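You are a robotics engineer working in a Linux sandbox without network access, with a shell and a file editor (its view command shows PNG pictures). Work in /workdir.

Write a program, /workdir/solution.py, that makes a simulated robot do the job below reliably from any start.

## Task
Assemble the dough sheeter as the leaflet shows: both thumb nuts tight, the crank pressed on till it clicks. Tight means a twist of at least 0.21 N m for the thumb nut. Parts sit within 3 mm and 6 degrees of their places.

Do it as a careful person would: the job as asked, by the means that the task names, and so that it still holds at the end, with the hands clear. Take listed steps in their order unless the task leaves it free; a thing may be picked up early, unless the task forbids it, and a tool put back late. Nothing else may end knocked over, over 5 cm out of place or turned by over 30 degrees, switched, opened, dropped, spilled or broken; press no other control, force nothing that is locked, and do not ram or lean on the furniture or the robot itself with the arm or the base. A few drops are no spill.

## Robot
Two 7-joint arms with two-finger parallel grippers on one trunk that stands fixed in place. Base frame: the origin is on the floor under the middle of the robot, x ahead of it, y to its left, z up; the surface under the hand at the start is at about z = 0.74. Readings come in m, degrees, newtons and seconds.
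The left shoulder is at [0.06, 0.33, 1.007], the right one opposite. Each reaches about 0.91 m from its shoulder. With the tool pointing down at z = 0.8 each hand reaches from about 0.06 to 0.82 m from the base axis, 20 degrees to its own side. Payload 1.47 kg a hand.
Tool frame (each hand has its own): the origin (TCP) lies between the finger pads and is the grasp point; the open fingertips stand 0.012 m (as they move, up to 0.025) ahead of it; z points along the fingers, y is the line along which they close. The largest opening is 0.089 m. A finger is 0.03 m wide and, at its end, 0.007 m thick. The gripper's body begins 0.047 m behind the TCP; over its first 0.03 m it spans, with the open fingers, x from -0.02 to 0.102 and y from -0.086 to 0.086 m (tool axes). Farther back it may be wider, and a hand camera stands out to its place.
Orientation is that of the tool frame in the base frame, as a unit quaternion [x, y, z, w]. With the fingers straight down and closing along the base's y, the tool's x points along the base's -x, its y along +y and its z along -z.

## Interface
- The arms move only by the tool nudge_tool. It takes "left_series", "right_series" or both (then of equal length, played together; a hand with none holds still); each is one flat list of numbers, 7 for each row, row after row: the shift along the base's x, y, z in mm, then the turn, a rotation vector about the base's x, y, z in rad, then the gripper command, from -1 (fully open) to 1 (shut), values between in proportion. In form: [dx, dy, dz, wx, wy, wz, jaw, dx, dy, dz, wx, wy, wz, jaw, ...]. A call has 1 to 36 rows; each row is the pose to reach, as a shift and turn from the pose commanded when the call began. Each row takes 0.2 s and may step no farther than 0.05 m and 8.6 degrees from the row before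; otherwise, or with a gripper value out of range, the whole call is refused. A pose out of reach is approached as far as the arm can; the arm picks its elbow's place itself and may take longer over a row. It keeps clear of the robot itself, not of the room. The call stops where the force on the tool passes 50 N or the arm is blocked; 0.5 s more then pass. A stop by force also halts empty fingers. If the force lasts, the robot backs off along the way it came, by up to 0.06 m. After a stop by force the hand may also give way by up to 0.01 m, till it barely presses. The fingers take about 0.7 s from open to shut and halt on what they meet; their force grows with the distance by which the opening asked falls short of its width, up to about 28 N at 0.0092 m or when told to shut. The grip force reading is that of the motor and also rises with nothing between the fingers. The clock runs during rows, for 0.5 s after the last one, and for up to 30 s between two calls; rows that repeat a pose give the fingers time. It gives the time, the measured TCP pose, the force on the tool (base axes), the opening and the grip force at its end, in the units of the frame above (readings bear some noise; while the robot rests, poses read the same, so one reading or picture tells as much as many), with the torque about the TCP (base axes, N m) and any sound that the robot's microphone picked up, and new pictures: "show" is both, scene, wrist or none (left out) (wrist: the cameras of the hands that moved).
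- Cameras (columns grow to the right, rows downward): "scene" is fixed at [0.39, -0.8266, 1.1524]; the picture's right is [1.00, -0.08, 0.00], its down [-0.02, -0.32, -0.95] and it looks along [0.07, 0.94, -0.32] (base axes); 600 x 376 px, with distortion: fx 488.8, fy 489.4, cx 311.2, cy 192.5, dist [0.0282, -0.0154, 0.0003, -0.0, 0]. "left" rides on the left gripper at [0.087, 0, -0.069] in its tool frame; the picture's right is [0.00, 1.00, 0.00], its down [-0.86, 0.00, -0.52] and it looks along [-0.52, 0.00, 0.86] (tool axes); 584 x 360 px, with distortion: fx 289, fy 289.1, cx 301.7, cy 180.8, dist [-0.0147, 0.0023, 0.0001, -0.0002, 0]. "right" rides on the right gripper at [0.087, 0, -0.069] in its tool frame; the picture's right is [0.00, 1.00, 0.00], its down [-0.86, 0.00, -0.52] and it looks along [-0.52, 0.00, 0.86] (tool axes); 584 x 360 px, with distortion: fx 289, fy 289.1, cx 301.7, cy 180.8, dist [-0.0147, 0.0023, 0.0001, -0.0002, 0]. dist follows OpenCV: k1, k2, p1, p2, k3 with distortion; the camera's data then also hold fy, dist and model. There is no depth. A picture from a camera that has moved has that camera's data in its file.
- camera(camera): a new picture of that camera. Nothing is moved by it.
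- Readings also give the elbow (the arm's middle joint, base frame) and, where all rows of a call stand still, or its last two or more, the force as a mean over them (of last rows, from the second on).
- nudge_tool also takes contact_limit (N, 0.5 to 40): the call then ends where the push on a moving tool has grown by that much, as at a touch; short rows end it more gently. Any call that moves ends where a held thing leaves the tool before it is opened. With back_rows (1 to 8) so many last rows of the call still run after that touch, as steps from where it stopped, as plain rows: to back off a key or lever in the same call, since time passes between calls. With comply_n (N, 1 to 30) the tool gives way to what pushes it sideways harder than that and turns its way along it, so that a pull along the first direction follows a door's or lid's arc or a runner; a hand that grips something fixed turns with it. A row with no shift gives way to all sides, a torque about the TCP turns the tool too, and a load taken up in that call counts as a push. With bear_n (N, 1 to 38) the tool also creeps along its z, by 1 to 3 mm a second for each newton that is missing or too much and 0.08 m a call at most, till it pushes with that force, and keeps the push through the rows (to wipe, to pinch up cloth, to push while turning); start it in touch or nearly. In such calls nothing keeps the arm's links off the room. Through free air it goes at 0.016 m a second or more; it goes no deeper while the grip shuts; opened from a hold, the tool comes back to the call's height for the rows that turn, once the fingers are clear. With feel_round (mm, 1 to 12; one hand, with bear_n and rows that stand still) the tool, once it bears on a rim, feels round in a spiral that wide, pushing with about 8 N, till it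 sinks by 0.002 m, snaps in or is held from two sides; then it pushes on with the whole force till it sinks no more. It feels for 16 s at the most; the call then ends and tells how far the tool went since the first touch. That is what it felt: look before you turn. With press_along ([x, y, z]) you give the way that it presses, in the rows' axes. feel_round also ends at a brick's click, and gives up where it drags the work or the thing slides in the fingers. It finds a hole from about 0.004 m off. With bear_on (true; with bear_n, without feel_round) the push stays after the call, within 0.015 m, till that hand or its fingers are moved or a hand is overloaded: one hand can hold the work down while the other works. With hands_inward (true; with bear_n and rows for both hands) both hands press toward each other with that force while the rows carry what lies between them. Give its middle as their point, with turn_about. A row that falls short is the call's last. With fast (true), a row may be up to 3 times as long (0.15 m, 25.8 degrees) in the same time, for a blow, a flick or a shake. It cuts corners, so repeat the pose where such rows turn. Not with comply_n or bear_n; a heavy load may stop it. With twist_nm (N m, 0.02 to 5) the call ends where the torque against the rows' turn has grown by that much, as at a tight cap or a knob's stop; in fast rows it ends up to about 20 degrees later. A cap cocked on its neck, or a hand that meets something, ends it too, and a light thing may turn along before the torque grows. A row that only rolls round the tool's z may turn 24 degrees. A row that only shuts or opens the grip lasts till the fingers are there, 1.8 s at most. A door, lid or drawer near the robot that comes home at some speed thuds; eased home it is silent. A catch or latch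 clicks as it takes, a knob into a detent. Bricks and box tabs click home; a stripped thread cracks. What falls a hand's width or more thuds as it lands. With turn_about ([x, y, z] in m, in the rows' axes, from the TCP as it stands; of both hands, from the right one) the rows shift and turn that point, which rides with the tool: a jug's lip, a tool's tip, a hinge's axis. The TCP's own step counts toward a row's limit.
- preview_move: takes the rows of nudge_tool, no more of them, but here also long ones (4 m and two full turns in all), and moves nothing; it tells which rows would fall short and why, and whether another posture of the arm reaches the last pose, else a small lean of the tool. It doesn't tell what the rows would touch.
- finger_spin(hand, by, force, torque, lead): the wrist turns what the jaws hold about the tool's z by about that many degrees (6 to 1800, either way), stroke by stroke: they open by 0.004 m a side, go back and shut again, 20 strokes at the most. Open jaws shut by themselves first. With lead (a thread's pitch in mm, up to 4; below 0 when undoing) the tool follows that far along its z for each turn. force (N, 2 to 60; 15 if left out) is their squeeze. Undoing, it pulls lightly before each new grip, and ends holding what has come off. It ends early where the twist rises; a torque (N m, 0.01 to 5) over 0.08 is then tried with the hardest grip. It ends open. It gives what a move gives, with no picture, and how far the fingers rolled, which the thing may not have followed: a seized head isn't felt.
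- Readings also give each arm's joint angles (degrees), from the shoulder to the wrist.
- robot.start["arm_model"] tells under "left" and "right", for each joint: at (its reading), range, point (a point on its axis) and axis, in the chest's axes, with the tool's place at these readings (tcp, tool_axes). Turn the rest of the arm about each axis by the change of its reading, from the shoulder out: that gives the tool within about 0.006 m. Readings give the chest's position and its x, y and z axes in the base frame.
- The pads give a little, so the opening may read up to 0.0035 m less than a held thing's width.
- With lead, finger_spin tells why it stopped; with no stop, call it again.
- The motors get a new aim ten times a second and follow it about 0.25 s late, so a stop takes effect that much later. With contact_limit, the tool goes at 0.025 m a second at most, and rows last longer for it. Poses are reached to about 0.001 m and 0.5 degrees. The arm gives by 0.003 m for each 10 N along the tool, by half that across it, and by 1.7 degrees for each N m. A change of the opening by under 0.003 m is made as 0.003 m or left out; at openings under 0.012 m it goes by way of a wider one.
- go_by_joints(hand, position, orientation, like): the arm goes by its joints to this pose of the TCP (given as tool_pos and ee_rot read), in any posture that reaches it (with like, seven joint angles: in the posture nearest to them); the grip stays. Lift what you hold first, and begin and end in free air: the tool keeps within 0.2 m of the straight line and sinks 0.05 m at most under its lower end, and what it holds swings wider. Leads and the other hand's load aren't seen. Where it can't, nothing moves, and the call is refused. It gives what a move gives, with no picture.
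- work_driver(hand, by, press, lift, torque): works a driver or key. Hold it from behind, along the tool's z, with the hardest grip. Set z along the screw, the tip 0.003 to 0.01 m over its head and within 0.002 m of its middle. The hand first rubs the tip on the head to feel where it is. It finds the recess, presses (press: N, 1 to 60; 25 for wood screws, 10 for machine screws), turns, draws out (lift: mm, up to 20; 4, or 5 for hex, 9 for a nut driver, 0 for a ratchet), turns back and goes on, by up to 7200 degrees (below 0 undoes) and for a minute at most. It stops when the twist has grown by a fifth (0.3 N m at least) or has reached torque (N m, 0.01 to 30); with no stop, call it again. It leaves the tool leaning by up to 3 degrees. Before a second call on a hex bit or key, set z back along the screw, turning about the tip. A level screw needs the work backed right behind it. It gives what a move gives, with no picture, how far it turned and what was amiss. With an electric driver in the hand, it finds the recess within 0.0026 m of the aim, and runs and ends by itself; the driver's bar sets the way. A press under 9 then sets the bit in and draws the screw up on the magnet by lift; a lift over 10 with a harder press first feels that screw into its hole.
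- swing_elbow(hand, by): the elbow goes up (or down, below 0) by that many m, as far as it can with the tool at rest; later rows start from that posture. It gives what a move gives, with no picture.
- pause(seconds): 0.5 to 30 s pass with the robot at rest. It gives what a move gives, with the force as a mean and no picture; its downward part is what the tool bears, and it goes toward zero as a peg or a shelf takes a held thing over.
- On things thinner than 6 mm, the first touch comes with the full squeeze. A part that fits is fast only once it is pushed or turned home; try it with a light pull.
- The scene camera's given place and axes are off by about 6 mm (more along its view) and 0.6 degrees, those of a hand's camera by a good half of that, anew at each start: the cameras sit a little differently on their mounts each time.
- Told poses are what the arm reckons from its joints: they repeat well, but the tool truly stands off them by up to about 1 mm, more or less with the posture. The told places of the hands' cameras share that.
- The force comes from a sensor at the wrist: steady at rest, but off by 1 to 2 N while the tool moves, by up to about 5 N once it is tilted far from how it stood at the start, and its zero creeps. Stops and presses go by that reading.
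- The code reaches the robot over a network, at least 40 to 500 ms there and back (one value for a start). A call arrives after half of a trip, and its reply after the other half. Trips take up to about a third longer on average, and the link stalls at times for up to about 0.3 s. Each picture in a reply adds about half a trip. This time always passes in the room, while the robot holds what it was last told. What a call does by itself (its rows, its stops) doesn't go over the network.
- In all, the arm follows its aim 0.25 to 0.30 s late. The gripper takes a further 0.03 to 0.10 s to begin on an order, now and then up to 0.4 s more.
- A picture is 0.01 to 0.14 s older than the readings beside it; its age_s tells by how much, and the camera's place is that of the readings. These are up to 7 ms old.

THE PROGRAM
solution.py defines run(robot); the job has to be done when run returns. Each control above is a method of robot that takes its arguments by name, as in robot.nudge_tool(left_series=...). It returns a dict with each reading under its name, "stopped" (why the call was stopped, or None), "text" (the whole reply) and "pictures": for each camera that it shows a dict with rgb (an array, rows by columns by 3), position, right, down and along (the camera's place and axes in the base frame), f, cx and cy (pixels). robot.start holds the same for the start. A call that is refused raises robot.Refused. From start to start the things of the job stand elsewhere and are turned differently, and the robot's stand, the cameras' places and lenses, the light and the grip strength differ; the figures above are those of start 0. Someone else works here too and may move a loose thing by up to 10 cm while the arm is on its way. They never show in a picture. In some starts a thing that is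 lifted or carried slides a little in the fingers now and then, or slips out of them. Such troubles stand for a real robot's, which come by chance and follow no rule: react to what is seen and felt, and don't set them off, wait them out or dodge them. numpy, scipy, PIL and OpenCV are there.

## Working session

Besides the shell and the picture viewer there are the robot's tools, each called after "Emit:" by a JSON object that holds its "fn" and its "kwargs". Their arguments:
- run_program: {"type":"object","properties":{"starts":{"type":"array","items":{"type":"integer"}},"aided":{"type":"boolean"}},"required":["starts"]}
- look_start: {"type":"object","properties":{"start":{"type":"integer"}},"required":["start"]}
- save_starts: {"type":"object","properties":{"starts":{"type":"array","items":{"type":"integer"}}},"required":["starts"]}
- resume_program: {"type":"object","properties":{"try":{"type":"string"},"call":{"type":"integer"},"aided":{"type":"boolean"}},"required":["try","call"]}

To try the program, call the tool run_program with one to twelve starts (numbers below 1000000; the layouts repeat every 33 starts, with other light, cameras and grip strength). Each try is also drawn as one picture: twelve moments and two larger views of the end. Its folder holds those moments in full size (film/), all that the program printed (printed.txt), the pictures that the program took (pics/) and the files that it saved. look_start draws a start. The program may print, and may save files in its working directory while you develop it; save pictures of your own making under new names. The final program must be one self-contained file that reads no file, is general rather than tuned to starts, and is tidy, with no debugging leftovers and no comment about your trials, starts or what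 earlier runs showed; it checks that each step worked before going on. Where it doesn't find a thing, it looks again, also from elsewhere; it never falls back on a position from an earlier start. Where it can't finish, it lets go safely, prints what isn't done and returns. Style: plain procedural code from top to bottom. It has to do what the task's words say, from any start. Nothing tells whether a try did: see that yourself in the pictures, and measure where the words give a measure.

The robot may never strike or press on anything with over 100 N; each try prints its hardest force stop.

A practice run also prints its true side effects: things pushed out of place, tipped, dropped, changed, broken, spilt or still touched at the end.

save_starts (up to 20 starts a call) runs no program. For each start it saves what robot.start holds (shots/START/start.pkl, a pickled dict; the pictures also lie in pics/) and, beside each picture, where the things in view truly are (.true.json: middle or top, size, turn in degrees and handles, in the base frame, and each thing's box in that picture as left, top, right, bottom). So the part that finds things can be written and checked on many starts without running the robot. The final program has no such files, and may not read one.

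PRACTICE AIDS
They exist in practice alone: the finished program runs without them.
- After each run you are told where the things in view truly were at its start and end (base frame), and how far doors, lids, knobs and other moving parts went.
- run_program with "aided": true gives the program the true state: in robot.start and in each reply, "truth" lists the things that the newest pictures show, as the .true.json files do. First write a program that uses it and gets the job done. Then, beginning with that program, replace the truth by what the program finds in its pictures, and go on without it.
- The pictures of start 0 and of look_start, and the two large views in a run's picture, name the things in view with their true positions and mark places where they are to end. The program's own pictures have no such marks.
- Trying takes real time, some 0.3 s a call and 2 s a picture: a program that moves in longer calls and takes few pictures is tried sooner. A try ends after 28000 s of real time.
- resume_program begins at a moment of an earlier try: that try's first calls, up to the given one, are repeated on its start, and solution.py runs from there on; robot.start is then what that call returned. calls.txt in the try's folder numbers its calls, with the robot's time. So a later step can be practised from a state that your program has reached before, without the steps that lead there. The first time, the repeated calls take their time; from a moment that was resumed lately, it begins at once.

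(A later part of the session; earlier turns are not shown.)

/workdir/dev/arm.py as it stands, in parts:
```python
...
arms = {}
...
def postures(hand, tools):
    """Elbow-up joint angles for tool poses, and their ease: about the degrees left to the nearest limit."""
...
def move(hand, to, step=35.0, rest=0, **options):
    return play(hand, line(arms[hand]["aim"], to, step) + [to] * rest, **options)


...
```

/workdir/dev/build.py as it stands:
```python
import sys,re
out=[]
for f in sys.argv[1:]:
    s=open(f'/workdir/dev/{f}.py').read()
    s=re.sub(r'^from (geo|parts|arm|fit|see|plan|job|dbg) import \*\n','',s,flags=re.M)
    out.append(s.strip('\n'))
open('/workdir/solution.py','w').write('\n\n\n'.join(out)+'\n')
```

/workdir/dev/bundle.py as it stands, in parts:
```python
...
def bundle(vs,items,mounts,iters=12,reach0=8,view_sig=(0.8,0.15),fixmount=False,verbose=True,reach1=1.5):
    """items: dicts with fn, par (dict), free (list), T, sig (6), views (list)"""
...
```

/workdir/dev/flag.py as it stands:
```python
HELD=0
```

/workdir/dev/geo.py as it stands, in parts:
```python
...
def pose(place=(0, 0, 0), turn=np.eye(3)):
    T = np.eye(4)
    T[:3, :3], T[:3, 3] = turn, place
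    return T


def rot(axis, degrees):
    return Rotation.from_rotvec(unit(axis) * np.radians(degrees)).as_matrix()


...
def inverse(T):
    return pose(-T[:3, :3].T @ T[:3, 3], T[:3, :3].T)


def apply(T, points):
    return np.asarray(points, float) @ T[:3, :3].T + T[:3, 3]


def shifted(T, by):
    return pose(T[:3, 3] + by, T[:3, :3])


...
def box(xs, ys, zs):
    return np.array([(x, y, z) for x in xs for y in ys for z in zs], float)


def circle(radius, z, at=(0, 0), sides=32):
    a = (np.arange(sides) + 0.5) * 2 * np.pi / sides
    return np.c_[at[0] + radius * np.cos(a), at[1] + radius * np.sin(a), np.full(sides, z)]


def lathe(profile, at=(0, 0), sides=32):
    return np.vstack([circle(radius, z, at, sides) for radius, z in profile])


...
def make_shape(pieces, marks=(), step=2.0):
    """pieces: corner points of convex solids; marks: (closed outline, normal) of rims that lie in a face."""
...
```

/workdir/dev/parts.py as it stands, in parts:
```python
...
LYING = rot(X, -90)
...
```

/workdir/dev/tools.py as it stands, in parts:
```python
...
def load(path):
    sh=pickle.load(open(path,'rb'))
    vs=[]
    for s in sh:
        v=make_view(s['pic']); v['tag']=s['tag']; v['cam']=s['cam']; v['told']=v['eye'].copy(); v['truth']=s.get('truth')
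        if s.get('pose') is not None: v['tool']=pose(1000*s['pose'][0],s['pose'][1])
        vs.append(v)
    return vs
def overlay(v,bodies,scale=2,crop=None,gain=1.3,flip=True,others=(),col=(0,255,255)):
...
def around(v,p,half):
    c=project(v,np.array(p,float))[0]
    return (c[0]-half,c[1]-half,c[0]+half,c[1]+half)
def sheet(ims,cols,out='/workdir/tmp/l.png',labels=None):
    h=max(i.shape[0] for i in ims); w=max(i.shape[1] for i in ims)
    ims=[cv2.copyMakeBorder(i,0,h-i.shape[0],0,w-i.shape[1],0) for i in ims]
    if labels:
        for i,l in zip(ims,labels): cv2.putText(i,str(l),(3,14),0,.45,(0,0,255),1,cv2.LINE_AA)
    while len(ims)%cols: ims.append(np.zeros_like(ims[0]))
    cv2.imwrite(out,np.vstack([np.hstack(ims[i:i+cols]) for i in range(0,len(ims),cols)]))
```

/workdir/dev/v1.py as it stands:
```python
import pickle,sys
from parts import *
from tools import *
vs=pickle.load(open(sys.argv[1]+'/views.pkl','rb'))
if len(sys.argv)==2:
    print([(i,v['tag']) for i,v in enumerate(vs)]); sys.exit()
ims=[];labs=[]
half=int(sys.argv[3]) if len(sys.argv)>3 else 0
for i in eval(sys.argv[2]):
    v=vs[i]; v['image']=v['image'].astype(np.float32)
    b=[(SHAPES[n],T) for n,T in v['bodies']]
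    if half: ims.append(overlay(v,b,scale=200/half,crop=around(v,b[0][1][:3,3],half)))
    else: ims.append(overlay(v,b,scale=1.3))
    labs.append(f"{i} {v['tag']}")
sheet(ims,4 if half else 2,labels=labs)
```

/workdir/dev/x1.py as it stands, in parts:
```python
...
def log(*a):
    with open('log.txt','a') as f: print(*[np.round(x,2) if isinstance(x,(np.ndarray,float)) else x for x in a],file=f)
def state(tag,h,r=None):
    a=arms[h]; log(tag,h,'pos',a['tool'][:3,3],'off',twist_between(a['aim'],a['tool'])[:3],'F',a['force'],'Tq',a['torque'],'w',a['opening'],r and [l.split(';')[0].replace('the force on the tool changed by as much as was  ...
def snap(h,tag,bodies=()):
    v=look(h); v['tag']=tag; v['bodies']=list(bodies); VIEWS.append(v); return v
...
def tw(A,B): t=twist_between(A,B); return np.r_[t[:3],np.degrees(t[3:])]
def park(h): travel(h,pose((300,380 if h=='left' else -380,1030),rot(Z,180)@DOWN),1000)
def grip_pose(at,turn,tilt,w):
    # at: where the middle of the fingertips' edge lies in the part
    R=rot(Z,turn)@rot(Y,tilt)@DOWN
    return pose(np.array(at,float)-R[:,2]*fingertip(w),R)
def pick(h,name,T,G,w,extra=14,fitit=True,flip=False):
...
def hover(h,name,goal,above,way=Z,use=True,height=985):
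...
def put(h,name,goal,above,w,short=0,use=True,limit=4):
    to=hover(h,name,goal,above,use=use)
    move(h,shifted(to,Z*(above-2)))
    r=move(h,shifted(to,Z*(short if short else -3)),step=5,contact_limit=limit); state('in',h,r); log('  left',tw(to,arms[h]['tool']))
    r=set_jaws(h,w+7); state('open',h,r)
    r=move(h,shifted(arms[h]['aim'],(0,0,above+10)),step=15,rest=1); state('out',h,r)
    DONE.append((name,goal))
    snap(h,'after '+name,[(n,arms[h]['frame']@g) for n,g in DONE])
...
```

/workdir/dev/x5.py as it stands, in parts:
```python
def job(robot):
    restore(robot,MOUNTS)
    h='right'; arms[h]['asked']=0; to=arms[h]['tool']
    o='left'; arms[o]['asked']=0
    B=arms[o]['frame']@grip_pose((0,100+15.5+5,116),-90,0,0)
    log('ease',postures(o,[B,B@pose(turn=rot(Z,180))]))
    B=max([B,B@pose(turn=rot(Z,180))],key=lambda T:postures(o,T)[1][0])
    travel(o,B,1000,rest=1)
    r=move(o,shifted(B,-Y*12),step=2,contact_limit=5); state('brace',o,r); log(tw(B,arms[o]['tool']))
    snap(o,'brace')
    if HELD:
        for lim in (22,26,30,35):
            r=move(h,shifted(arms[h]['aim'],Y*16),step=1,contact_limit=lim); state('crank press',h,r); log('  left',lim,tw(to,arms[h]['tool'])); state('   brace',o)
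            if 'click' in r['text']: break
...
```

View /workdir/runs/010_start48/film.png

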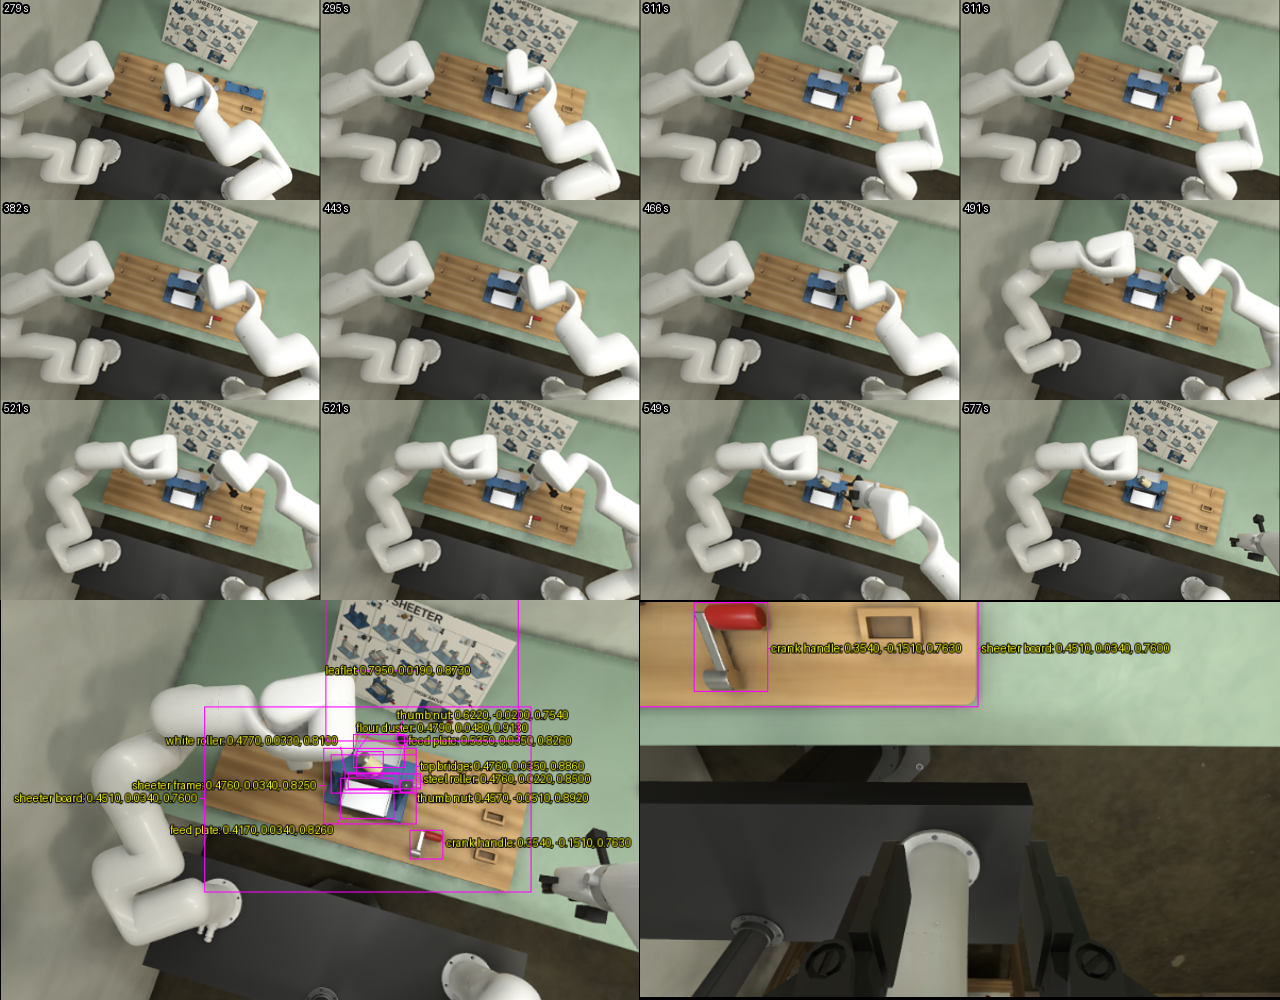

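```bash
cd /workdir/dev; sed -n '150,156p;183,200p' ../runs/010_start48/calls.txt; sed -n '150,156p;183,197p' ../runs/009_start48/calls.txt; cat ../runs/010_start48/printed.txt | head
```

```text
150 277.6 s nudge_tool
151 279.2 s nudge_tool
152 279.3 s camera
153 283.8 s nudge_tool
154 283.9 s camera
155 285.3 s nudge_tool
156 286.9 s nudge_tool
183 467.6 s nudge_tool
184 467.7 s camera
185 472.8 s nudge_tool
186 475.8 s nudge_tool
187 475.9 s camera
188 476.7 s nudge_tool
189 478.2 s nudge_tool
190 479.6 s nudge_tool
191 481.4 s nudge_tool
192 485.3 s nudge_tool
193 485.3 s camera
194 488.2 s nudge_tool
195 488.3 s camera
196 491.4 s nudge_tool
197 494.2 s nudge_tool
198 494.2 s camera
199 497.6 s nudge_tool
200 498.4 s nudge_tool
150 277.6 s nudge_tool
151 279.2 s nudge_tool
152 279.3 s camera
153 283.8 s nudge_tool
154 283.9 s camera
155 285.3 s nudge_tool
156 286.9 s nudge_tool
183 467.8 s nudge_tool
184 467.9 s camera
185 473.0 s nudge_tool
186 476.0 s nudge_tool
187 476.1 s camera
188 477.4 s nudge_tool
189 479.0 s nudge_tool
190 480.4 s nudge_tool
191 482.2 s nudge_tool
192 486.1 s nudge_tool
193 486.1 s camera
194 489.0 s nudge_tool
195 489.1 s camera
196 491.3 s nudge_tool
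197 493.9 s nudge_tool
```

```bash
cd /workdir/dev; grep camera ../runs/008_start48/calls.txt | sed -n 30p; python3 - <<'E'
s=open('x5.py').read()
s=s.replace("""    h='right'; arms[h]['asked']=0; to=arms[h]['tool']
""","""    h='right'; park('left')
    name='top bridge'; T=pose((568,-270,760))
    pick(h,name,T,grip_pose((0,0,1),-90,0,46),46,flip=True)
    put(h,name,pose((0,0,123.3)),32,46)
    name='crank handle'; T=pose((475-150.5,30-165+11.5,752+10.5),rot(Y,-90))
    G=inverse(T)@grip_pose(apply(T,(0,-18.2,-27.5))+(0,0,-7),0,0,11)
    pick(h,name,T,G,11,extra=12)
    goal=pose((0,-121.5,98),rot(Y,-90))
    to=hover(h,name,goal,8,way=-Y)
    r=move(h,shifted(to,Y*25),step=3,contact_limit=5); state('crank in',h,r); log('  left',tw(to,arms[h]['tool']))
    snap(h,'crank in'); to=arms[h]['aim']
""").replace("log('ease',postures(o,[B,B@pose(turn=rot(Z,180))]))","")
open('x5.py','w').write(s)
E
echo "HELD=1" > flag.py; python3 build.py geo parts arm fit x1 m48 x4r flag x5
```

```text
119 215.1 s camera
```

Emit:
{"fn": "resume_program", "kwargs": {"try": "008_start48", "call": 119, "aided": true}}

```text
start 48: the program ran to its end; ended at 348 s after 66 calls; force stops 0; side effects: none; picture: runs/011_start48/film.png
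truly, at the start (base frame, m): bottom bearing middle [0.319, 0.425, 0.761], turned 42.0 degrees; bottom bearing middle [0.408, 0.182, 0.761], turned -13.0 degrees; middle bearing middle [0.315, 0.245, 0.772], turned 58.0 degrees; middle bearing middle [0.302, 0.36, 0.772], turned -144.0 degrees; top bearing middle [0.497, 0.444, 0.765], turned 80.0 degrees; top bearing middle [0.424, 0.374, 0.765], turned -45.0 degrees; white roller middle [0.494, 0.31, 0.779], turned 0.0 degrees; steel roller middle [0.564, 0.299, 0.779], turned 0.0 degrees; feed plate middle [0.475, -0.31, 0.772], turned -90.0 degrees; feed plate middle [0.346, -0.255, 0.77], turned 14.0 degrees; top bridge middle [0.568, -0.27, 0.77], turned -90.0 degrees; flour duster middle [0.525, -0.117, 0.78], turned 111.0 degrees; thumb nut middle [0.585, -0.113, 0.76], turned 67.0 degrees; thumb nut middle [0.622, -0.02, 0.754], turned -90.0 degrees; crank handle middle [0.353, -0.155, 0.763], turned 0.0 degrees; sheeter frame middle [0.475, 0.03, 0.825], turned -90.0 degrees
truly, at the end (base frame, m): white roller middle [0.477, 0.037, 0.81], turned 0.0 degrees; steel roller middle [0.476, 0.025, 0.85], turned -180.0 degrees; feed plate middle [0.477, -0.303, 0.772], turned -90.0 degrees; feed plate middle [0.347, -0.248, 0.77], turned 14.0 degrees; top bridge middle [0.474, 0.04, 0.898], turned -90.0 degrees; flour duster middle [0.353, 0.263, 0.77], turned 144.0 degrees; thumb nut middle [0.586, -0.106, 0.76], turned 67.0 degrees; thumb nut middle [0.622, -0.02, 0.754], turned -90.0 degrees; crank handle middle [0.476, -0.105, 0.822], turned 176.0 degrees
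```

```bash
cd /workdir/dev; cat ../runs/011_start48/log.txt | cut -c1-200 | grep -v "^down\|^lift\|^shut"; python3 v1.py ../runs/011_start48; echo "HELD=0" > flag.py; python3 build.py geo parts arm fit x1 m48 x4r flag x5
```

```text
keys ['stopped', 'text', 't', 'chest position', 'chest axes', 'taken', 'truth', 'pictures', 'arm_model']
pre top bridge [-0.3  -1.47 -0.46 -0.16  0.05  0.09] 0.54
hover right pos [475.   27.7 932.3] off [-0.08 -0.38  0.48] F [-0.1  0.2 -2.1] Tq [-0.03  0.    0.  ] w 45.9 []
inhand top bridge [-0.21 -0.78  0.26 -0.17  0.02  0.14] 0.38
frame [-0.28 -0.27  0.28  0.01  0.    0.01] 0.76
in right pos [475.5  27.6 900. ] off [0. 0. 0.] F [-0.2  0.2 -2. ] Tq [-0.01 -0.02  0.01] w 45.9 ['stopped in row 7 (right hand): TOUCH']
  left [-0.16 -0.41 -0.35 -0.12 -0.1  -0.12]
open right pos [475.6  27.6 900.1] off [0.1 0.  0.1] F [-0.3  0.  -0.1] Tq [ 0.   -0.03  0.  ] w 52.4 []
out right pos [475.7  27.9 941.8] off [ 0.2  0.3 -0.2] F [ 0.3 -0.1 -0.1] Tq [0.02 0.04 0.  ] w 52.4 []
pre crank handle [-0.13  1.45  0.2  -0.02 -0.02 -0.29] 0.18
hover right pos [ 503.2 -118.5  868.2] off [0.22 0.23 0.27] F [ 0.  -0.1 -0.6] Tq [0.02 0.01 0.  ] w 10.9 []
inhand crank handle [ 0.28 -0.01  0.4   1.07 -0.02  1.19] 0.35
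frame [-0.3   0.05 -0.17  0.03  0.03  0.02] 0.26
crank in right pos [503.3 -94.  867. ] off [0. 0. 0.] F [ 0.4 -0.8 -0.9] Tq [-0.12 -0.02  0.02] w 10.9 ['stopped in row 12 (right hand): TOUCH']
  left [-0.16 16.49 -0.71 -0.41  0.29 -0.18]
brace left pos [476.4 144.4 892.3] off [0. 0. 0.] F [-0.2  0.9 -0.1] Tq [ 0.   -0.03 -0.01] w 0.0 ['stopped in row 6 (left hand): TOUCH']
[ 0.94 -5.7  -0.59  0.12  0.01  0.25]
crank press right pos [504.  -93.3 866.7] off [0. 0. 0.] F [-0.7 -2.7 -0.1] Tq [-0.13  0.01  0.  ] w 11.2 ['stopped in row 16 (right hand): TOUCH']
  left 22 [ 0.7   0.7  -0.3  -0.46  0.11 -0.23]
   brace left pos [476.4 144.5 892.4] off [0.  0.1 0.1] F [-0.4  1.6  0.6] Tq [-0.02 -0.02 -0.02] w 0.0 None
crank press right pos [504.6 -90.7 867. ] off [0. 0. 0.] F [ -3.8 -24.8   5.6] Tq [-0.2   0.03  0.3 ] w 11.2 ['heard: snap']
  left 26 [ 1.3   3.3   0.   -0.46  0.23 -0.11]
   brace left pos [476.1 145.7 892.7] off [-0.3  1.3  0.4] F [-0.4  3.4  0.1] Tq [ 0.03 -0.02 -0.01] w 0.0 None
crank press right pos [505.7 -84.6 867.2] off [ 2.4 -6.6  0.2] F [ -3.2 -36.1  10.8] Tq [-0.15 -0.04  0.49] w 11.2 []
  left 30 [ 2.4   9.4   0.2  -0.57 -0.35  0.  ]
   brace left pos [477.  151.3 892.4] off [0.6 6.9 0.1] F [-0.6 13.1  2.2] Tq [ 0.05  0.01 -0.02] w 0.0 None
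crank press right pos [504.6 -84.3 867.1] off [ 1.3 -6.3  0.1] F [ -4.8 -35.7   9.6] Tq [-0.18 -0.07  0.42] w 11.2 []
  left 35 [ 1.3   9.7   0.1  -0.57 -0.23 -0.11]
   brace left pos [477.1 151.7 892.4] off [0.7 7.3 0.1] F [-0.3 13.7  1.9] Tq [ 0.05 -0.02 -0.01] w 0.0 None
open right pos [503.4 -86.6 867.7] off [0.1 7.4 0.7] F [  0.  -12.4   2.9] Tq [ 0.28 -0.01  0.01] w 18.0 []
pre flour duster [ 0.38  0.51 -0.03  0.02 -0.13 -0.19] 0.18
hover right pos [473.8  31.9 974.8] off [-0.88  2.2   3.01] F [-0.1 -0.4  3.1] Tq [ 0.06 -0.07  0.  ] w 36.9 []
inhand flour duster [ 0.46 -0.21  0.21 -0.09  0.93 -0.01] 0.15
frame [ 1.3   0.31  0.1  -0.06 -0.02  0.14] 0.27
in right pos [475.1  33.5 973.3] off [0. 0. 0.] F [ 0.1 -0.2  0.2] Tq [0.03 0.   0.  ] w 36.9 ['stopped in row 2 (right hand): TOUCH']
  left [-1.080e+00  3.180e+00  2.622e+01  8.000e-02 -2.000e-02  2.600e-01]
open right pos [475.5  31.8 973.3] off [ 0.4 -1.7  0. ] F [0.  0.2 0.3] Tq [-0.03 -0.01 -0.01] w 43.7 ['heard: thud']
out right pos [ 475.4   32.3 1008.7] off [ 0.3 -1.2  0.4] F [0.2 0.  0. ] Tq [0.   0.03 0.  ] w 43.7 []
[(0, 'pre top bridge'), (1, 'hover top bridge'), (2, 'after top bridge'), (3, 'pre crank handle'), (4, 'hover crank handle'), (5, 'crank in'), (6, 'brace'), (7, 'crank pressed'), (8, 'crank done'), (9, 'crank later'), (10, 'pre flour duster'), (11, 'hover flour duster'), (12, 'after flour duster'), (13, 'end'), (14, 'end'), (15, 'end')]
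```

Emit:
{"fn": "resume_program", "kwargs": {"try": "008_start48", "call": 119, "aided": true}}

```text
start 48: the program ran to its end; ended at 363 s after 76 calls; force stops 0; side effects: none; picture: runs/012_start48/film.png
truly, at the start (base frame, m): bottom bearing middle [0.319, 0.425, 0.761], turned 42.0 degrees; bottom bearing middle [0.408, 0.182, 0.761], turned -13.0 degrees; middle bearing middle [0.315, 0.245, 0.772], turned 58.0 degrees; middle bearing middle [0.302, 0.36, 0.772], turned -144.0 degrees; top bearing middle [0.497, 0.444, 0.765], turned 80.0 degrees; top bearing middle [0.424, 0.374, 0.765], turned -45.0 degrees; white roller middle [0.494, 0.31, 0.779], turned 0.0 degrees; steel roller middle [0.564, 0.299, 0.779], turned 0.0 degrees; feed plate middle [0.475, -0.31, 0.772], turned -90.0 degrees; feed plate middle [0.346, -0.255, 0.77], turned 14.0 degrees; top bridge middle [0.568, -0.27, 0.77], turned -90.0 degrees; flour duster middle [0.525, -0.117, 0.78], turned 111.0 degrees; thumb nut middle [0.585, -0.113, 0.76], turned 67.0 degrees; thumb nut middle [0.622, -0.02, 0.754], turned -90.0 degrees; crank handle middle [0.353, -0.155, 0.763], turned 0.0 degrees; sheeter frame middle [0.475, 0.03, 0.825], turned -90.0 degrees
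truly, at the end (base frame, m): white roller middle [0.448, 0.156, 0.81], turned 1.0 degrees; feed plate middle [0.454, -0.184, 0.772], turned -89.0 degrees; feed plate middle [0.324, -0.131, 0.77], turned 15.0 degrees; top bridge middle [0.446, 0.159, 0.903], turned -89.0 degrees; flour duster middle [0.532, 0.028, 0.77], turned 125.0 degrees; thumb nut middle [0.569, 0.005, 0.76], turned 63.0 degrees; thumb nut middle [0.622, -0.02, 0.754], turned -90.0 degrees; crank handle middle [0.475, 0.026, 0.918], turned 74.0 degrees; sheeter frame middle [0.448, 0.157, 0.825], turned -89.0 degrees; sheeter board middle [0.423, 0.156, 0.76], turned -89.0 degrees
```

```bash
cd /workdir/dev; cat ../runs/012_start48/log.txt | cut -c1-200 | grep -v "^down\|^lift\|^shut" | tail -n +12; python3 v1.py ../runs/012_start48
```

```text
inhand crank handle [-0.81 -0.04 -0.45 -0.53  0.6   1.43] 0.35
frame [-0.41  0.3  -0.26  0.04  0.04  0.03] 0.27
crank in right pos [503.7 -93.5 867.2] off [0. 0. 0.] F [ 0.  -0.8 -0.7] Tq [-0.03  0.01 -0.02] w 10.9 ['stopped in row 12 (right hand): TOUCH']
  left [ 1.25 16.65 -0.48 -0.05  0.41 -0.47]
brace left pos [476.  144.5 892.7] off [0. 0. 0.] F [ 0.   1.5 -0.2] Tq [-0.06 -0.01  0.01] w 0.0 ['stopped in row 6 (left hand): TOUCH']
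[ 0.54 -5.6  -0.19  0.04 -0.07  0.09]
open right pos [503.5 -94.9 868.2] off [-0.2 -1.4  1. ] F [ 0.  -3.4  1.9] Tq [ 0.1   0.01 -0.01] w 19.5 []
touch right pos [ 474.5 -115.3  868.1] off [0. 0. 0.] F [ 0.6 -0.6  0.2] Tq [-0.02  0.04 -0.01] w 0.0 ['stopped in row 9 (right hand): TOUCH']
[-0.87 12.44 -0.29 -0.46 -0.14  0.26]
crank press right pos [ 474.9 -115.1  868.3] off [0. 0. 0.] F [ 0.3 -2.7  0.3] Tq [-0.05 -0.01 -0.01] w 0.0 ['stopped in row 10 (right hand): TOUCH']
  left 14 [ 0.4   0.2   0.2  -0.49  0.16 -0.49]
   brace left pos [476.  144.5 892.8] off [0.  0.  0.1] F [-0.4  1.6  0.7] Tq [-0.03  0.01 -0.01] w 0.0 None
crank press right pos [ 474.2 -115.1  868.2] off [0. 0. 0.] F [-1.5 -4.5  1.2] Tq [ 0.01 -0.03  0.01] w 0.0 ['stopped in row 12 (right hand): TOUCH']
  left 18 [-0.3   0.2   0.1   0.16  0.33  0.32]
   brace left pos [476.  144.5 892.9] off [0.  0.  0.2] F [-0.4  2.2  0.8] Tq [-0.04  0.   -0.01] w 0.0 None
crank press right pos [ 474.8 -114.9  868. ] off [0. 0. 0.] F [ 0.4 -3.2  0.2] Tq [-0.04  0.02 -0.01] w 0.0 ['stopped in row 15 (right hand): TOUCH']
  left 22 [ 0.3   0.4  -0.1  -0.08 -0.08  0.  ]
   brace left pos [476.2 144.7 892.7] off [0.2 0.2 0. ] F [0.1 1.6 0.4] Tq [-0.01  0.    0.  ] w 0.0 None
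crank press right pos [ 475.2 -112.7  868.5] off [0. 0. 0.] F [ 0.7 -2.   0.3] Tq [ 0.   -0.01 -0.01] w 0.0 ['heard: snap', 'stopped in row 16 (right hand): TOUCH']
  left 26 [ 0.7   2.6   0.4  -0.08 -0.24  0.  ]
   brace left pos [476.2 145.8 893. ] off [0.2 1.3 0.3] F [-0.2  1.6  0.4] Tq [-0.04 -0.01 -0.01] w 0.0 None
crank press right pos [ 475.3 -112.1  868.3] off [0. 0. 0.] F [ -3.9 -24.    8.3] Tq [-0.23  0.02  0.08] w 0.0 []
  left 30 [ 0.8   3.2   0.2  -0.57  0.24 -0.65]
   brace left pos [476.1 145.8 893.1] off [0.1 1.3 0.4] F [0.  2.6 0.1] Tq [ 0.   -0.02 -0.01] w 0.0 None
crank press right pos [ 476.  -106.2  868.3] off [ 1.5 -6.9  0.2] F [ -2.9 -34.4  11.1] Tq [-0.36  0.04  0.07] w 0.0 []
  left 35 [ 1.5   9.1   0.2  -0.4   0.08 -0.49]
   brace left pos [477.  151.6 892.7] off [1.  7.1 0. ] F [ 0.  11.8  1.8] Tq [ 0.09  0.02 -0.01] w 0.0 None
pre flour duster [ 0.27  0.35 -0.28 -0.01  0.01  0.01] 0.06
hover right pos [479.3  21.4 971.1] off [ 3.6  -6.75 -0.44] F [ 1.5 -9.8 -2.6] Tq [-0.07  0.    0.  ] w 36.9 []
inhand flour duster [-0.21 -0.05  0.01 -0.35 -0.44  0.05] 0.15
frame [-0.13 -0.11  0.08  0.01 -0.   -0.  ] 0.05
in right pos [480.6  20.6 956.8] off [0. 0. 0.] F [-0.1 -0.9 -3.8] Tq [ 0.02 -0.03  0.  ] w 36.9 ['stopped in row 5 (right hand): TOUCH']
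  left [ 4.77 -7.36 10.17 -0.27 -0.15 -0.42]
open right pos [480.6  22.  956.9] off [0.  1.4 0.1] F [ 0.2 -0.1  0.3] Tq [0.02 0.03 0.  ] w 43.7 ['heard: thud']
out right pos [480.2  22.  991.8] off [-0.4  1.4  0. ] F [ 0.3 -0.5 -0.2] Tq [ 0.08  0.05 -0.01] w 43.7 []
[(0, 'pre top bridge'), (1, 'hover top bridge'), (2, 'after top bridge'), (3, 'pre crank handle'), (4, 'hover crank handle'), (5, 'crank in'), (6, 'brace'), (7, 'crank done'), (8, 'crank later'), (9, 'before push'), (10, 'crank pressed'), (11, 'pushed'), (12, 'pre flour duster'), (13, 'hover flour duster'), (14, 'after flour duster'), (15, 'end'), (16, 'end'), (17, 'end')]
```

```bash
cd /workdir/dev; python3 v1.py ../runs/011_start48 "[8,9,13,14]"; cp ../tmp/l.png ../tmp/l1.png;  python3 v1.py ../runs/012_start48 "[7,8,9,11]"; python3 -c "
import cv2,numpy as np
a=cv2.imread('../tmp/l1.png');b=cv2.imread('../tmp/l.png');cv2.imwrite('../tmp/l.png',cv2.resize(np.vstack([a,b]),None,fx=.75,fy=.75,interpolation=cv2.INTER_AREA))"
```

```text
(no output)
```

View /workdir/tmp/l.png

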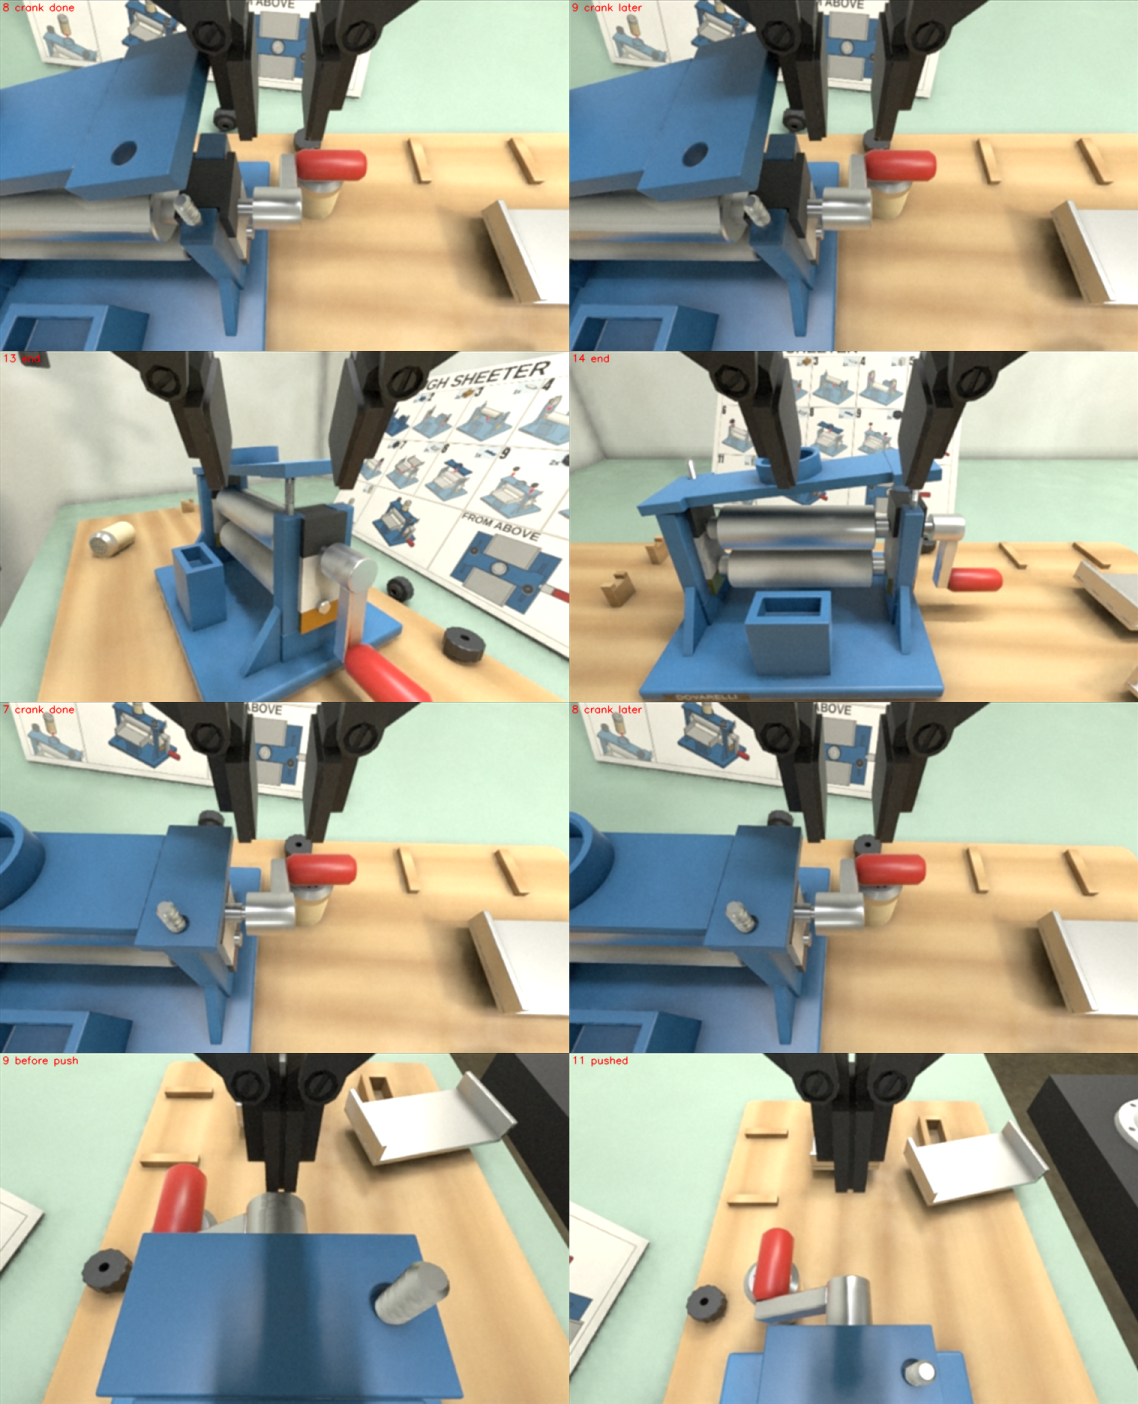

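```bash
cd /workdir/dev
cat bundle.py; ls -l --time-style=full-iso ../runs/008_start48/solution.py ../runs/008_start48/film.png ../runs/008_start48/pics | sed -n '1,6p;$p' | cut -c30-; python3 - <<'E'
import json,glob,collections
c=collections.defaultdict(list)
for s in range(33):
    seen={}
    for f in glob.glob(f'../shots/{s}/pics/*.true.json'):
        d=json.load(open(f)); L=d if isinstance(d,list) else d.get('things',d)
        for t in L: seen[(t['name'],tuple(round(x,3) for x in t['centre']))]=t
    fr=[t for t in seen.values() if t['name']=='sheeter frame']
    print(s,fr and [round(1000*x) for x in fr[0]['centre'][:2]],len(seen),[(t['name'].split()[0][:3]+t['name'].split()[1][0],t['tilt']) for t in seen.values() if t.get('tilt',0)>8 and t['name'].split()[-1] not in('roller','handle','leaflet')])
E
```

```text
from tools import *
def dark_mask(v):
    # fingers: dark region attached to the lower rim
    g=v['image'].max(axis=2)<60
    n,lab=cv2.connectedComponents(g.astype(np.uint8))
    ids=np.unique(lab[-2,:]); m=np.isin(lab,ids[ids>0])
    m[:225]=False
    return cv2.dilate(m.astype(np.uint8),np.ones((9,9)))>0
def bundle(vs,items,mounts,iters=12,reach0=8,view_sig=(0.8,0.15),fixmount=False,verbose=True,reach1=1.5):
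    """items: dicts with fn, par (dict), free (list), T, sig (6), views (list)"""
    use=sorted({i for it in items for i in it['views']})
    for i in use: vs[i].setdefault('corr',np.zeros(6)); vs[i].setdefault('covered',dark_mask(vs[i]))
    for it in items: it.setdefault('T0',it['T'].copy()); it.setdefault('par0',dict(it['par']))
    def seteye(v):
        v['eye']=twisted(v['told']@twisted(np.eye(4),mounts[v['cam']]),v['corr'])
    off={};n=0
    for c in mounts: off[c]=n;n+=6
    for i in use: off[i]=n;n+=6
    for k,it in enumerate(items): it['o']=n;n+=6+len(it['free'])
    for step in range(iters):
        reach=max(reach1,reach0*0.75**step)
        H=np.zeros((n,n));b=np.zeros(n)
        for i in use: seteye(vs[i])
        for it in items:
            it['shape']=sh=it['fn'](**it['par']); it['d']=[]
            for f in it['free']:
                s2=it['fn'](**{**it['par'],f:it['par'][f]+0.02})
                key=lambda s: np.c_[s['edges'][:,0],5*abs(s['edges'][:,1]),s['edges'][:,2]+s['edges'][:,3]]
                j=cKDTree(key(s2)).query(key(sh))[1]
                d=s2['edges'][j,0]-sh['edges'][:,0]; w=sh['edges'][:,1]
                d=(d-w*(d*w).sum(1)[:,None])/0.02; d[np.linalg.norm(d,axis=1)>3]=0
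                it['d'].append(d)
        allr=[]
        for it in items:
            it['res']=[]
            for i in it['views']:
                v=vs[i];sh=it['shape'];T=it['T']
                idx=seen_edges(v,sh,T,[(o['shape'],o['T']) for o in items if o is not it])
                if len(idx)<5: continue
                P,g,r,w=edge_offsets(v,sh,T,idx,reach)
                it['res']+=list(r[w>.5]); w=w/(1+(r/(reach/3))**2)**2*0.5
                J=np.zeros((len(P),n))
                o=it['o'];J[:,o:o+3]=g;J[:,o+3:o+6]=np.cross(P-T[:3,3],g)
                for k,d in enumerate(it['d']): J[:,o+6+k]=((d[idx]@T[:3,:3].T)*g).sum(1)
                Jc=-np.c_[g,np.cross(P-v['eye'][:3,3],g)]
                J[:,off[i]:off[i]+6]=Jc
                R=v['told'][:3,:3];J[:,off[v['cam']]:off[v['cam']]+6]=np.c_[Jc[:,:3]@R,Jc[:,3:]@R]
                H+=J.T@(J*w[:,None]);b+=J.T@(w*r)
        def prior(o,cur,sig):
            sig=np.array(sig,float);k=np.arange(o,o+len(sig));H[k,k]+=1/sig**2;b[k]-=cur/sig**2
        for c in mounts: prior(off[c],mounts[c]*(0 if fixmount else 1),[1e-4]*6 if fixmount else [4]*3+[.008]*3)
        for i in use: prior(off[i],vs[i]['corr'],[view_sig[0]]*3+[np.radians(view_sig[1])]*3)
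        for it in items:
            prior(it['o'],twist_between(it['T0'],it['T']),it['sig'])
            prior(it['o']+6,np.array([it['par'][f]-it['par0'][f] for f in it['free']]),[3]*len(it['free']))
        x=np.linalg.solve(H,b)
        for c in mounts: mounts[c]=mounts[c]+x[off[c]:off[c]+6]
        for i in use: vs[i]['corr']=vs[i]['corr']+x[off[i]:off[i]+6]
        for it in items:
            it['T']=twisted(it['T'],x[it['o']:it['o']+6])
            for k,f in enumerate(it['free']): it['par'][f]+=x[it['o']+6+k]
    for v in vs:
        v.setdefault('corr',np.zeros(6)); seteye(v)
    if verbose:
        for c in mounts: print(c,mounts[c][:3].round(2),np.degrees(mounts[c][3:]).round(2))
        for it in items:
            it['shape']=it['fn'](**it['par'])
            t=twist_between(it['T0'],it['T'])
            print(it['fn'].__name__,t[:3].round(2),np.degrees(t[3:]).round(2),'mad',np.median(np.abs(it['res'])).round(2),{k:round(float(x),2) for k,x in it['par'].items()})
624 1970-01-01 00:00:00.000000000 +0000 ../runs/008_start48/film.png
515 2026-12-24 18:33:21.847607125 +0000 ../runs/008_start48/solution.py



73 1970-01-01 00:00:00.000000000 +0000 000_left.json
68 1970-01-01 00:00:00.000000000 +0000 293_right.png
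0 [425, 80] 16 [('topb', 90), ('thun', 26)]
1 [] 16 [('midb', 90)]
2 [525, -20] 16 [('botb', 90), ('topb', 30)]
3 [575, -20] 16 [('botb', 25), ('midb', 22), ('midb', 90), ('topb', 26), ('thun', 54)]
4 [525, -70] 16 [('botb', 90), ('midb', 90)]
5 [475, -70] 16 [('topb', 30), ('topb', 30)]
6 [425, 30] 16 [('botb', 90), ('botb', 30), ('feep', 26), ('thun', 25), ('thun', 90)]
7 [425, 130] 16 [('botb', 22), ('feep', 21), ('flod', 89)]
8 [475, 30] 16 [('botb', 24), ('midb', 22), ('feep', 21)]
9 [475, -70] 16 [('botb', 26), ('midb', 90), ('thun', 54)]
10 [475, 30] 16 [('topb', 90), ('thun', 180)]
11 [525, 30] 16 [('botb', 90), ('midb', 20), ('midb', 90), ('thun', 25)]
12 [425, 30] 16 [('botb', 25), ('topb', 30)]
13 [475, -20] 16 [('botb', 34), ('botb', 27), ('midb', 90), ('thun', 52)]
14 [475, 80] 16 [('midb', 90), ('topb', 33), ('topb', 23)]
15 [475, 30] 16 [('thun', 90)]
16 [475, 80] 16 [('botb', 90), ('midb', 90), ('flod', 89), ('thun', 30)]
17 [425, 80] 16 [('botb', 24), ('midb', 22), ('thun', 24)]
18 [475, -70] 16 [('botb', 24), ('midb', 23), ('topb', 90)]
19 [425, 30] 16 [('botb', 25), ('midb', 90)]
20 [575, -20] 16 [('botb', 21), ('topb', 90)]
21 [475, 30] 16 [('thun', 25), ('thun', 180)]
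22 [675, -20] 16 [('botb', 90), ('midb', 90), ('thun', 23)]
23 [425, -70] 16 [('topb', 90), ('flod', 89)]
24 [425, 130] 16 [('botb', 24), ('topb', 90), ('topb', 90), ('thun', 25)]
25 [625, 30] 16 [('botb', 23), ('topb', 30)]
26 [525, 30] 16 [('midb', 90), ('topb', 90), ('topb', 30)]
27 [425, -70] 16 [('botb', 21), ('topb', 90)]
28 [475, -20] 16 [('flod', 89), ('thun', 25), ('thun', 90)]
29 [425, 30] 16 [('midb', 90)]
30 [575, -20] 16 [('botb', 90), ('topb', 25), ('thun', 90)]
31 [425, 30] 16 [('botb', 48), ('midb', 90), ('topb', 90), ('feep', 21)]
32 [625, 30] 16 [('topb', 90), ('topb', 90)]
```

```bash
cd /workdir/dev; cat > b2.py <<'E'
from bundle import *
from parts import *
import pickle
def crank(hr=10.2,hl=24,a0=13,a1=24,aw=7,al=60.5,gz=56,gr=11,g0=24,g1=70,ch=3.5,cr=8,br=3.5):
    grip = lathe([(cr, -g1), (gr, -g1+ch), (gr, -g0-ch), (cr, -g0-.2)], (0, gz)) @ LYING.T
    pieces = [lathe([(hr, -hl), (hr, 0)]) @ LYING.T, box((-aw, aw), (-a1, -a0), (-al, 0)), grip]
    return make_shape(pieces, [(circle(br, 0, sides=12) @ LYING.T, Y)], 2.5)
def nut(r=13.7,z0=-3.5,z1=8,rb=8,zb=-8.5,h=3.2):
    return make_shape([lathe([(r, z0), (r, z1)]), lathe([(rb, zb), (rb, z0)], sides=24)], [(circle(h, z1, sides=12), Z), (circle(h, zb, sides=12), -Z)], 2.5)
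vs=pickle.load(open('../runs/008_start48/views.pkl','rb'))
for v in vs: v['image']=v['image'].astype(np.float32); v['cam']=v['hand']; v['told']=v['eye'].copy()
m={'left':np.zeros(6),'right':np.zeros(6)}
P=lambda f:{k:d for k,d in zip(f.__code__.co_varnames,f.__defaults__)}
par=P(crank)
sig=[3,3,3,.05,.05,.05]
its=[dict(fn=crank,par=dict(par),free=['hr','hl','a0','a1','aw','al','gz','gr','g1','ch','br'],T=pose((324.5,-123.5,762.5),rot(Y,-90)),sig=sig,views=[0,1,2,4,5,7,8,17,25,26,53,29])]
bundle(vs,its,m,fixmount=True,reach0=5)
it=its[0]
ims=[overlay(vs[i],[(it['shape'],it['T'])],scale=3,crop=around(vs[i],apply(it['T'],(0,-30,-28)),60)) for i in (53,25,26,29)]
its=[dict(fn=crank,par=dict(it['par']),free=['hr','hl','a0','a1','aw','br'],T=vs[54]['bodies'][0][1],sig=sig,views=[54,55])]
bundle(vs,its,m,fixmount=True,reach0=4); it=its[0]
ims+=[overlay(vs[i],[(it['shape'],it['T'])],scale=3,crop=around(vs[i],apply(it['T'],(0,-20,-18)),60)) for i in (54,55)]
its=[dict(fn=nut,par=P(nut),free=['r','z0','z1','rb','h'],T=pose((622,-20,753.7),rot(Z,-90)@rot(X,-90)),sig=[3,3,1,.3,.3,.3],views=[0,1,2,3,4,5,21,22,41,42,65,63,62,61])]
best=None
for a in range(0,360,30):
    it=dict(its[0]);it['par']=P(nut);it['T']=pose((622,-20,753.7),rot(Z,a)@rot(X,-90));it['views']=[22,41,42];it['free']=[]
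    bundle(vs,[it],m,fixmount=True,reach0=5,verbose=False,iters=6); s=np.mean(np.abs(it['res'])<.6)*len(it['res'])
    if best is None or s>best[0]: best=(s,a,it['T'])
print(best[:2]); it=its[0]; it['T']=best[2]; it['views']=[22,41,42,23]
bundle(vs,[it],m,fixmount=True,reach0=3)
ims+=[overlay(vs[i],[(it['shape'],it['T'])],scale=7,crop=around(vs[i],it['T'][:3,3],25.7),gain=2.5) for i in (22,41)]
sheet(ims,4)
E
python3 b2.py
```

```text
left [-0. -0. -0.] [ 0.  0. -0.]
right [ 0. -0. -0.] [ 0. -0. -0.]
crank [ 0.12  0.6  -0.36] [0.29 0.01 0.02] mad 0.5 {'hr': 10.95, 'hl': 23.14, 'a0': 13.85, 'a1': 22.52, 'aw': 5.63, 'al': 59.91, 'gz': 55.27, 'gr': 10.92, 'g0': 24.0, 'g1': 69.4, 'ch': 3.59, 'cr': 8.0, 'br': 3.54}
left [-0. -0. -0.] [ 0.  0. -0.]
right [ 0. -0. -0.] [ 0. -0. -0.]
crank [ 1.2  -0.51  0.2 ] [-0.27 -0.02 -0.27] mad 0.24 {'hr': 11.19, 'hl': 23.5, 'a0': 12.9, 'a1': 22.01, 'aw': 6.58, 'al': 59.91, 'gz': 55.27, 'gr': 10.92, 'g0': 24.0, 'g1': 69.4, 'ch': 3.59, 'cr': 8.0, 'br': 2.66}
(np.float64(217.0), 270)
left [-0.  0.  0.] [-0. -0.  0.]
right [ 0. -0. -0.] [ 0.  0. -0.]
nut [-0.03  0.17  0.04] [-0.4   0.21 -0.15] mad 0.19 {'r': 13.4, 'z0': -3.11, 'z1': 8.0, 'rb': 7.85, 'zb': -8.5, 'h': 3.73}
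```

View /workdir/tmp/l.png

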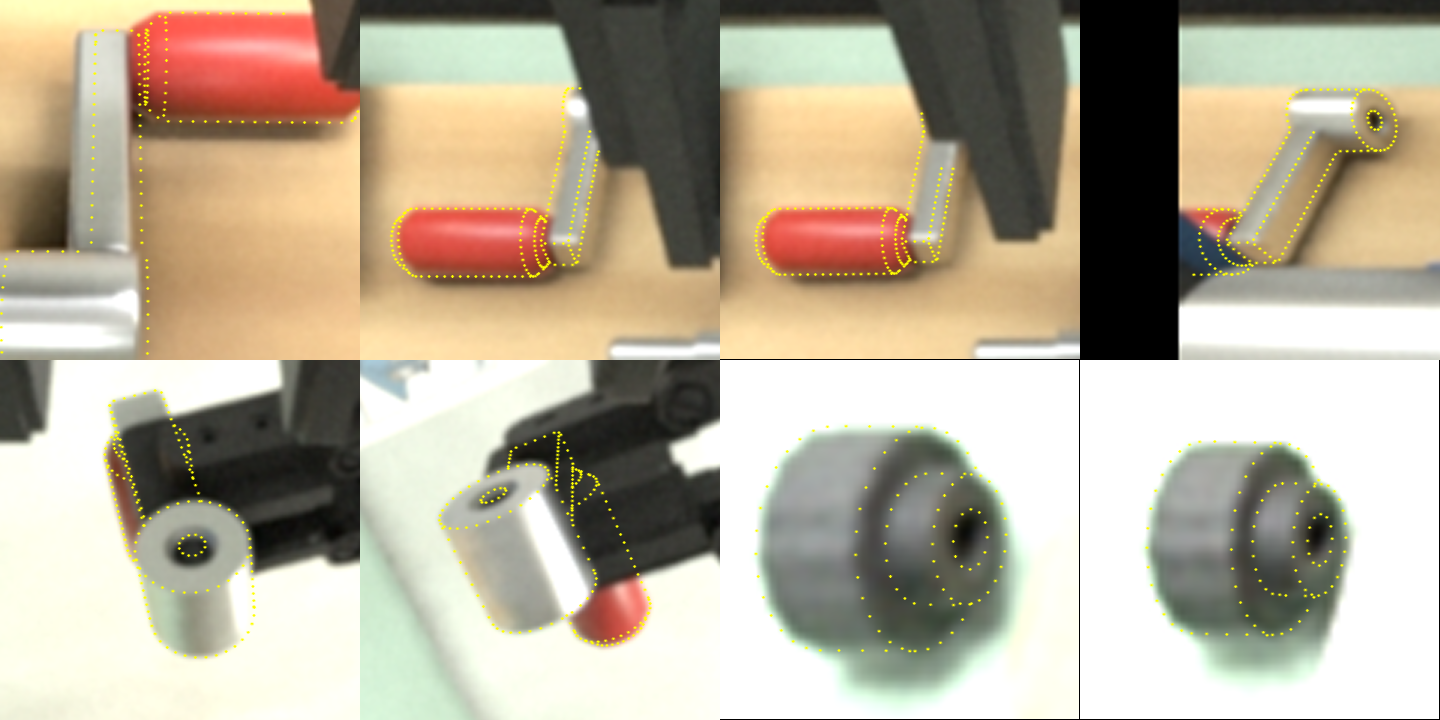

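```bash
cd /workdir/dev; python3 - <<'E'
s=open('b2.py').read()
s=s[:s.index("par=P(crank)")]
s+='''
par=P(crank); par.update(hr=11,hl=22,a0=10.5,a1=21,g0=21,g1=69.4,gz=55,br=4.5,aw=6)
sig=[3,3,3,.05,.05,.05]
its=[dict(fn=crank,par=dict(par),free=['hl','a0','a1','aw','al','gz','gr','g1','ch'],T=pose((324.8,-122.5,763),rot(Y,-90)),sig=sig,views=[1,2,4,5,7,8,17,25,26,53,29])]
bundle(vs,its,m,fixmount=True,reach0=3)
it=its[0]
ims=[overlay(vs[i],[(it['shape'],it['T'])],scale=2,crop=around(vs[i],apply(it['T'],(0,-30,-28)),90)) for i in (53,8)]
for ii in ([54,55],[56]):
  its=[dict(fn=crank,par=dict(it['par']),free=['hr','hl','a0','a1','aw','g1'],T=vs[ii[0]]['bodies'][0][1],sig=sig,views=ii)]
  bundle(vs,its,m,fixmount=True,reach0=5); j=its[0]
  ims+=[overlay(vs[i],[(j['shape'],j['T'])],scale=2,crop=around(vs[i],apply(j['T'],(0,-28,-18)),90)) for i in ii[:1]]
sheet(ims,4)
'''
open('b3.py','w').write(s)
E
python3 b3.py | grep crank
```

```text
crank [ 0.02 -0.38 -0.22] [0.44 0.11 0.05] mad 0.3 {'hr': 11.0, 'hl': 21.31, 'a0': 10.27, 'a1': 20.49, 'aw': 6.14, 'al': 59.85, 'gz': 55.25, 'gr': 10.92, 'g0': 21.0, 'g1': 67.85, 'ch': 3.47, 'cr': 8.0, 'br': 4.5}
crank [ 1.01 -0.37  0.14] [-0.59  0.24  0.  ] mad 0.3 {'hr': 11.19, 'hl': 23.44, 'a0': 9.8, 'a1': 20.07, 'aw': 6.32, 'al': 59.85, 'gz': 55.25, 'gr': 10.92, 'g0': 21.0, 'g1': 69.7, 'ch': 3.47, 'cr': 8.0, 'br': 4.5}
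crank [ 0.59 -0.16  0.37] [ 0.2  -0.23 -0.29] mad 0.44 {'hr': 10.92, 'hl': 21.36, 'a0': 10.27, 'a1': 20.22, 'aw': 6.37, 'al': 59.85, 'gz': 55.25, 'gr': 10.92, 'g0': 21.0, 'g1': 69.15, 'ch': 3.47, 'cr': 8.0, 'br': 4.5}
```

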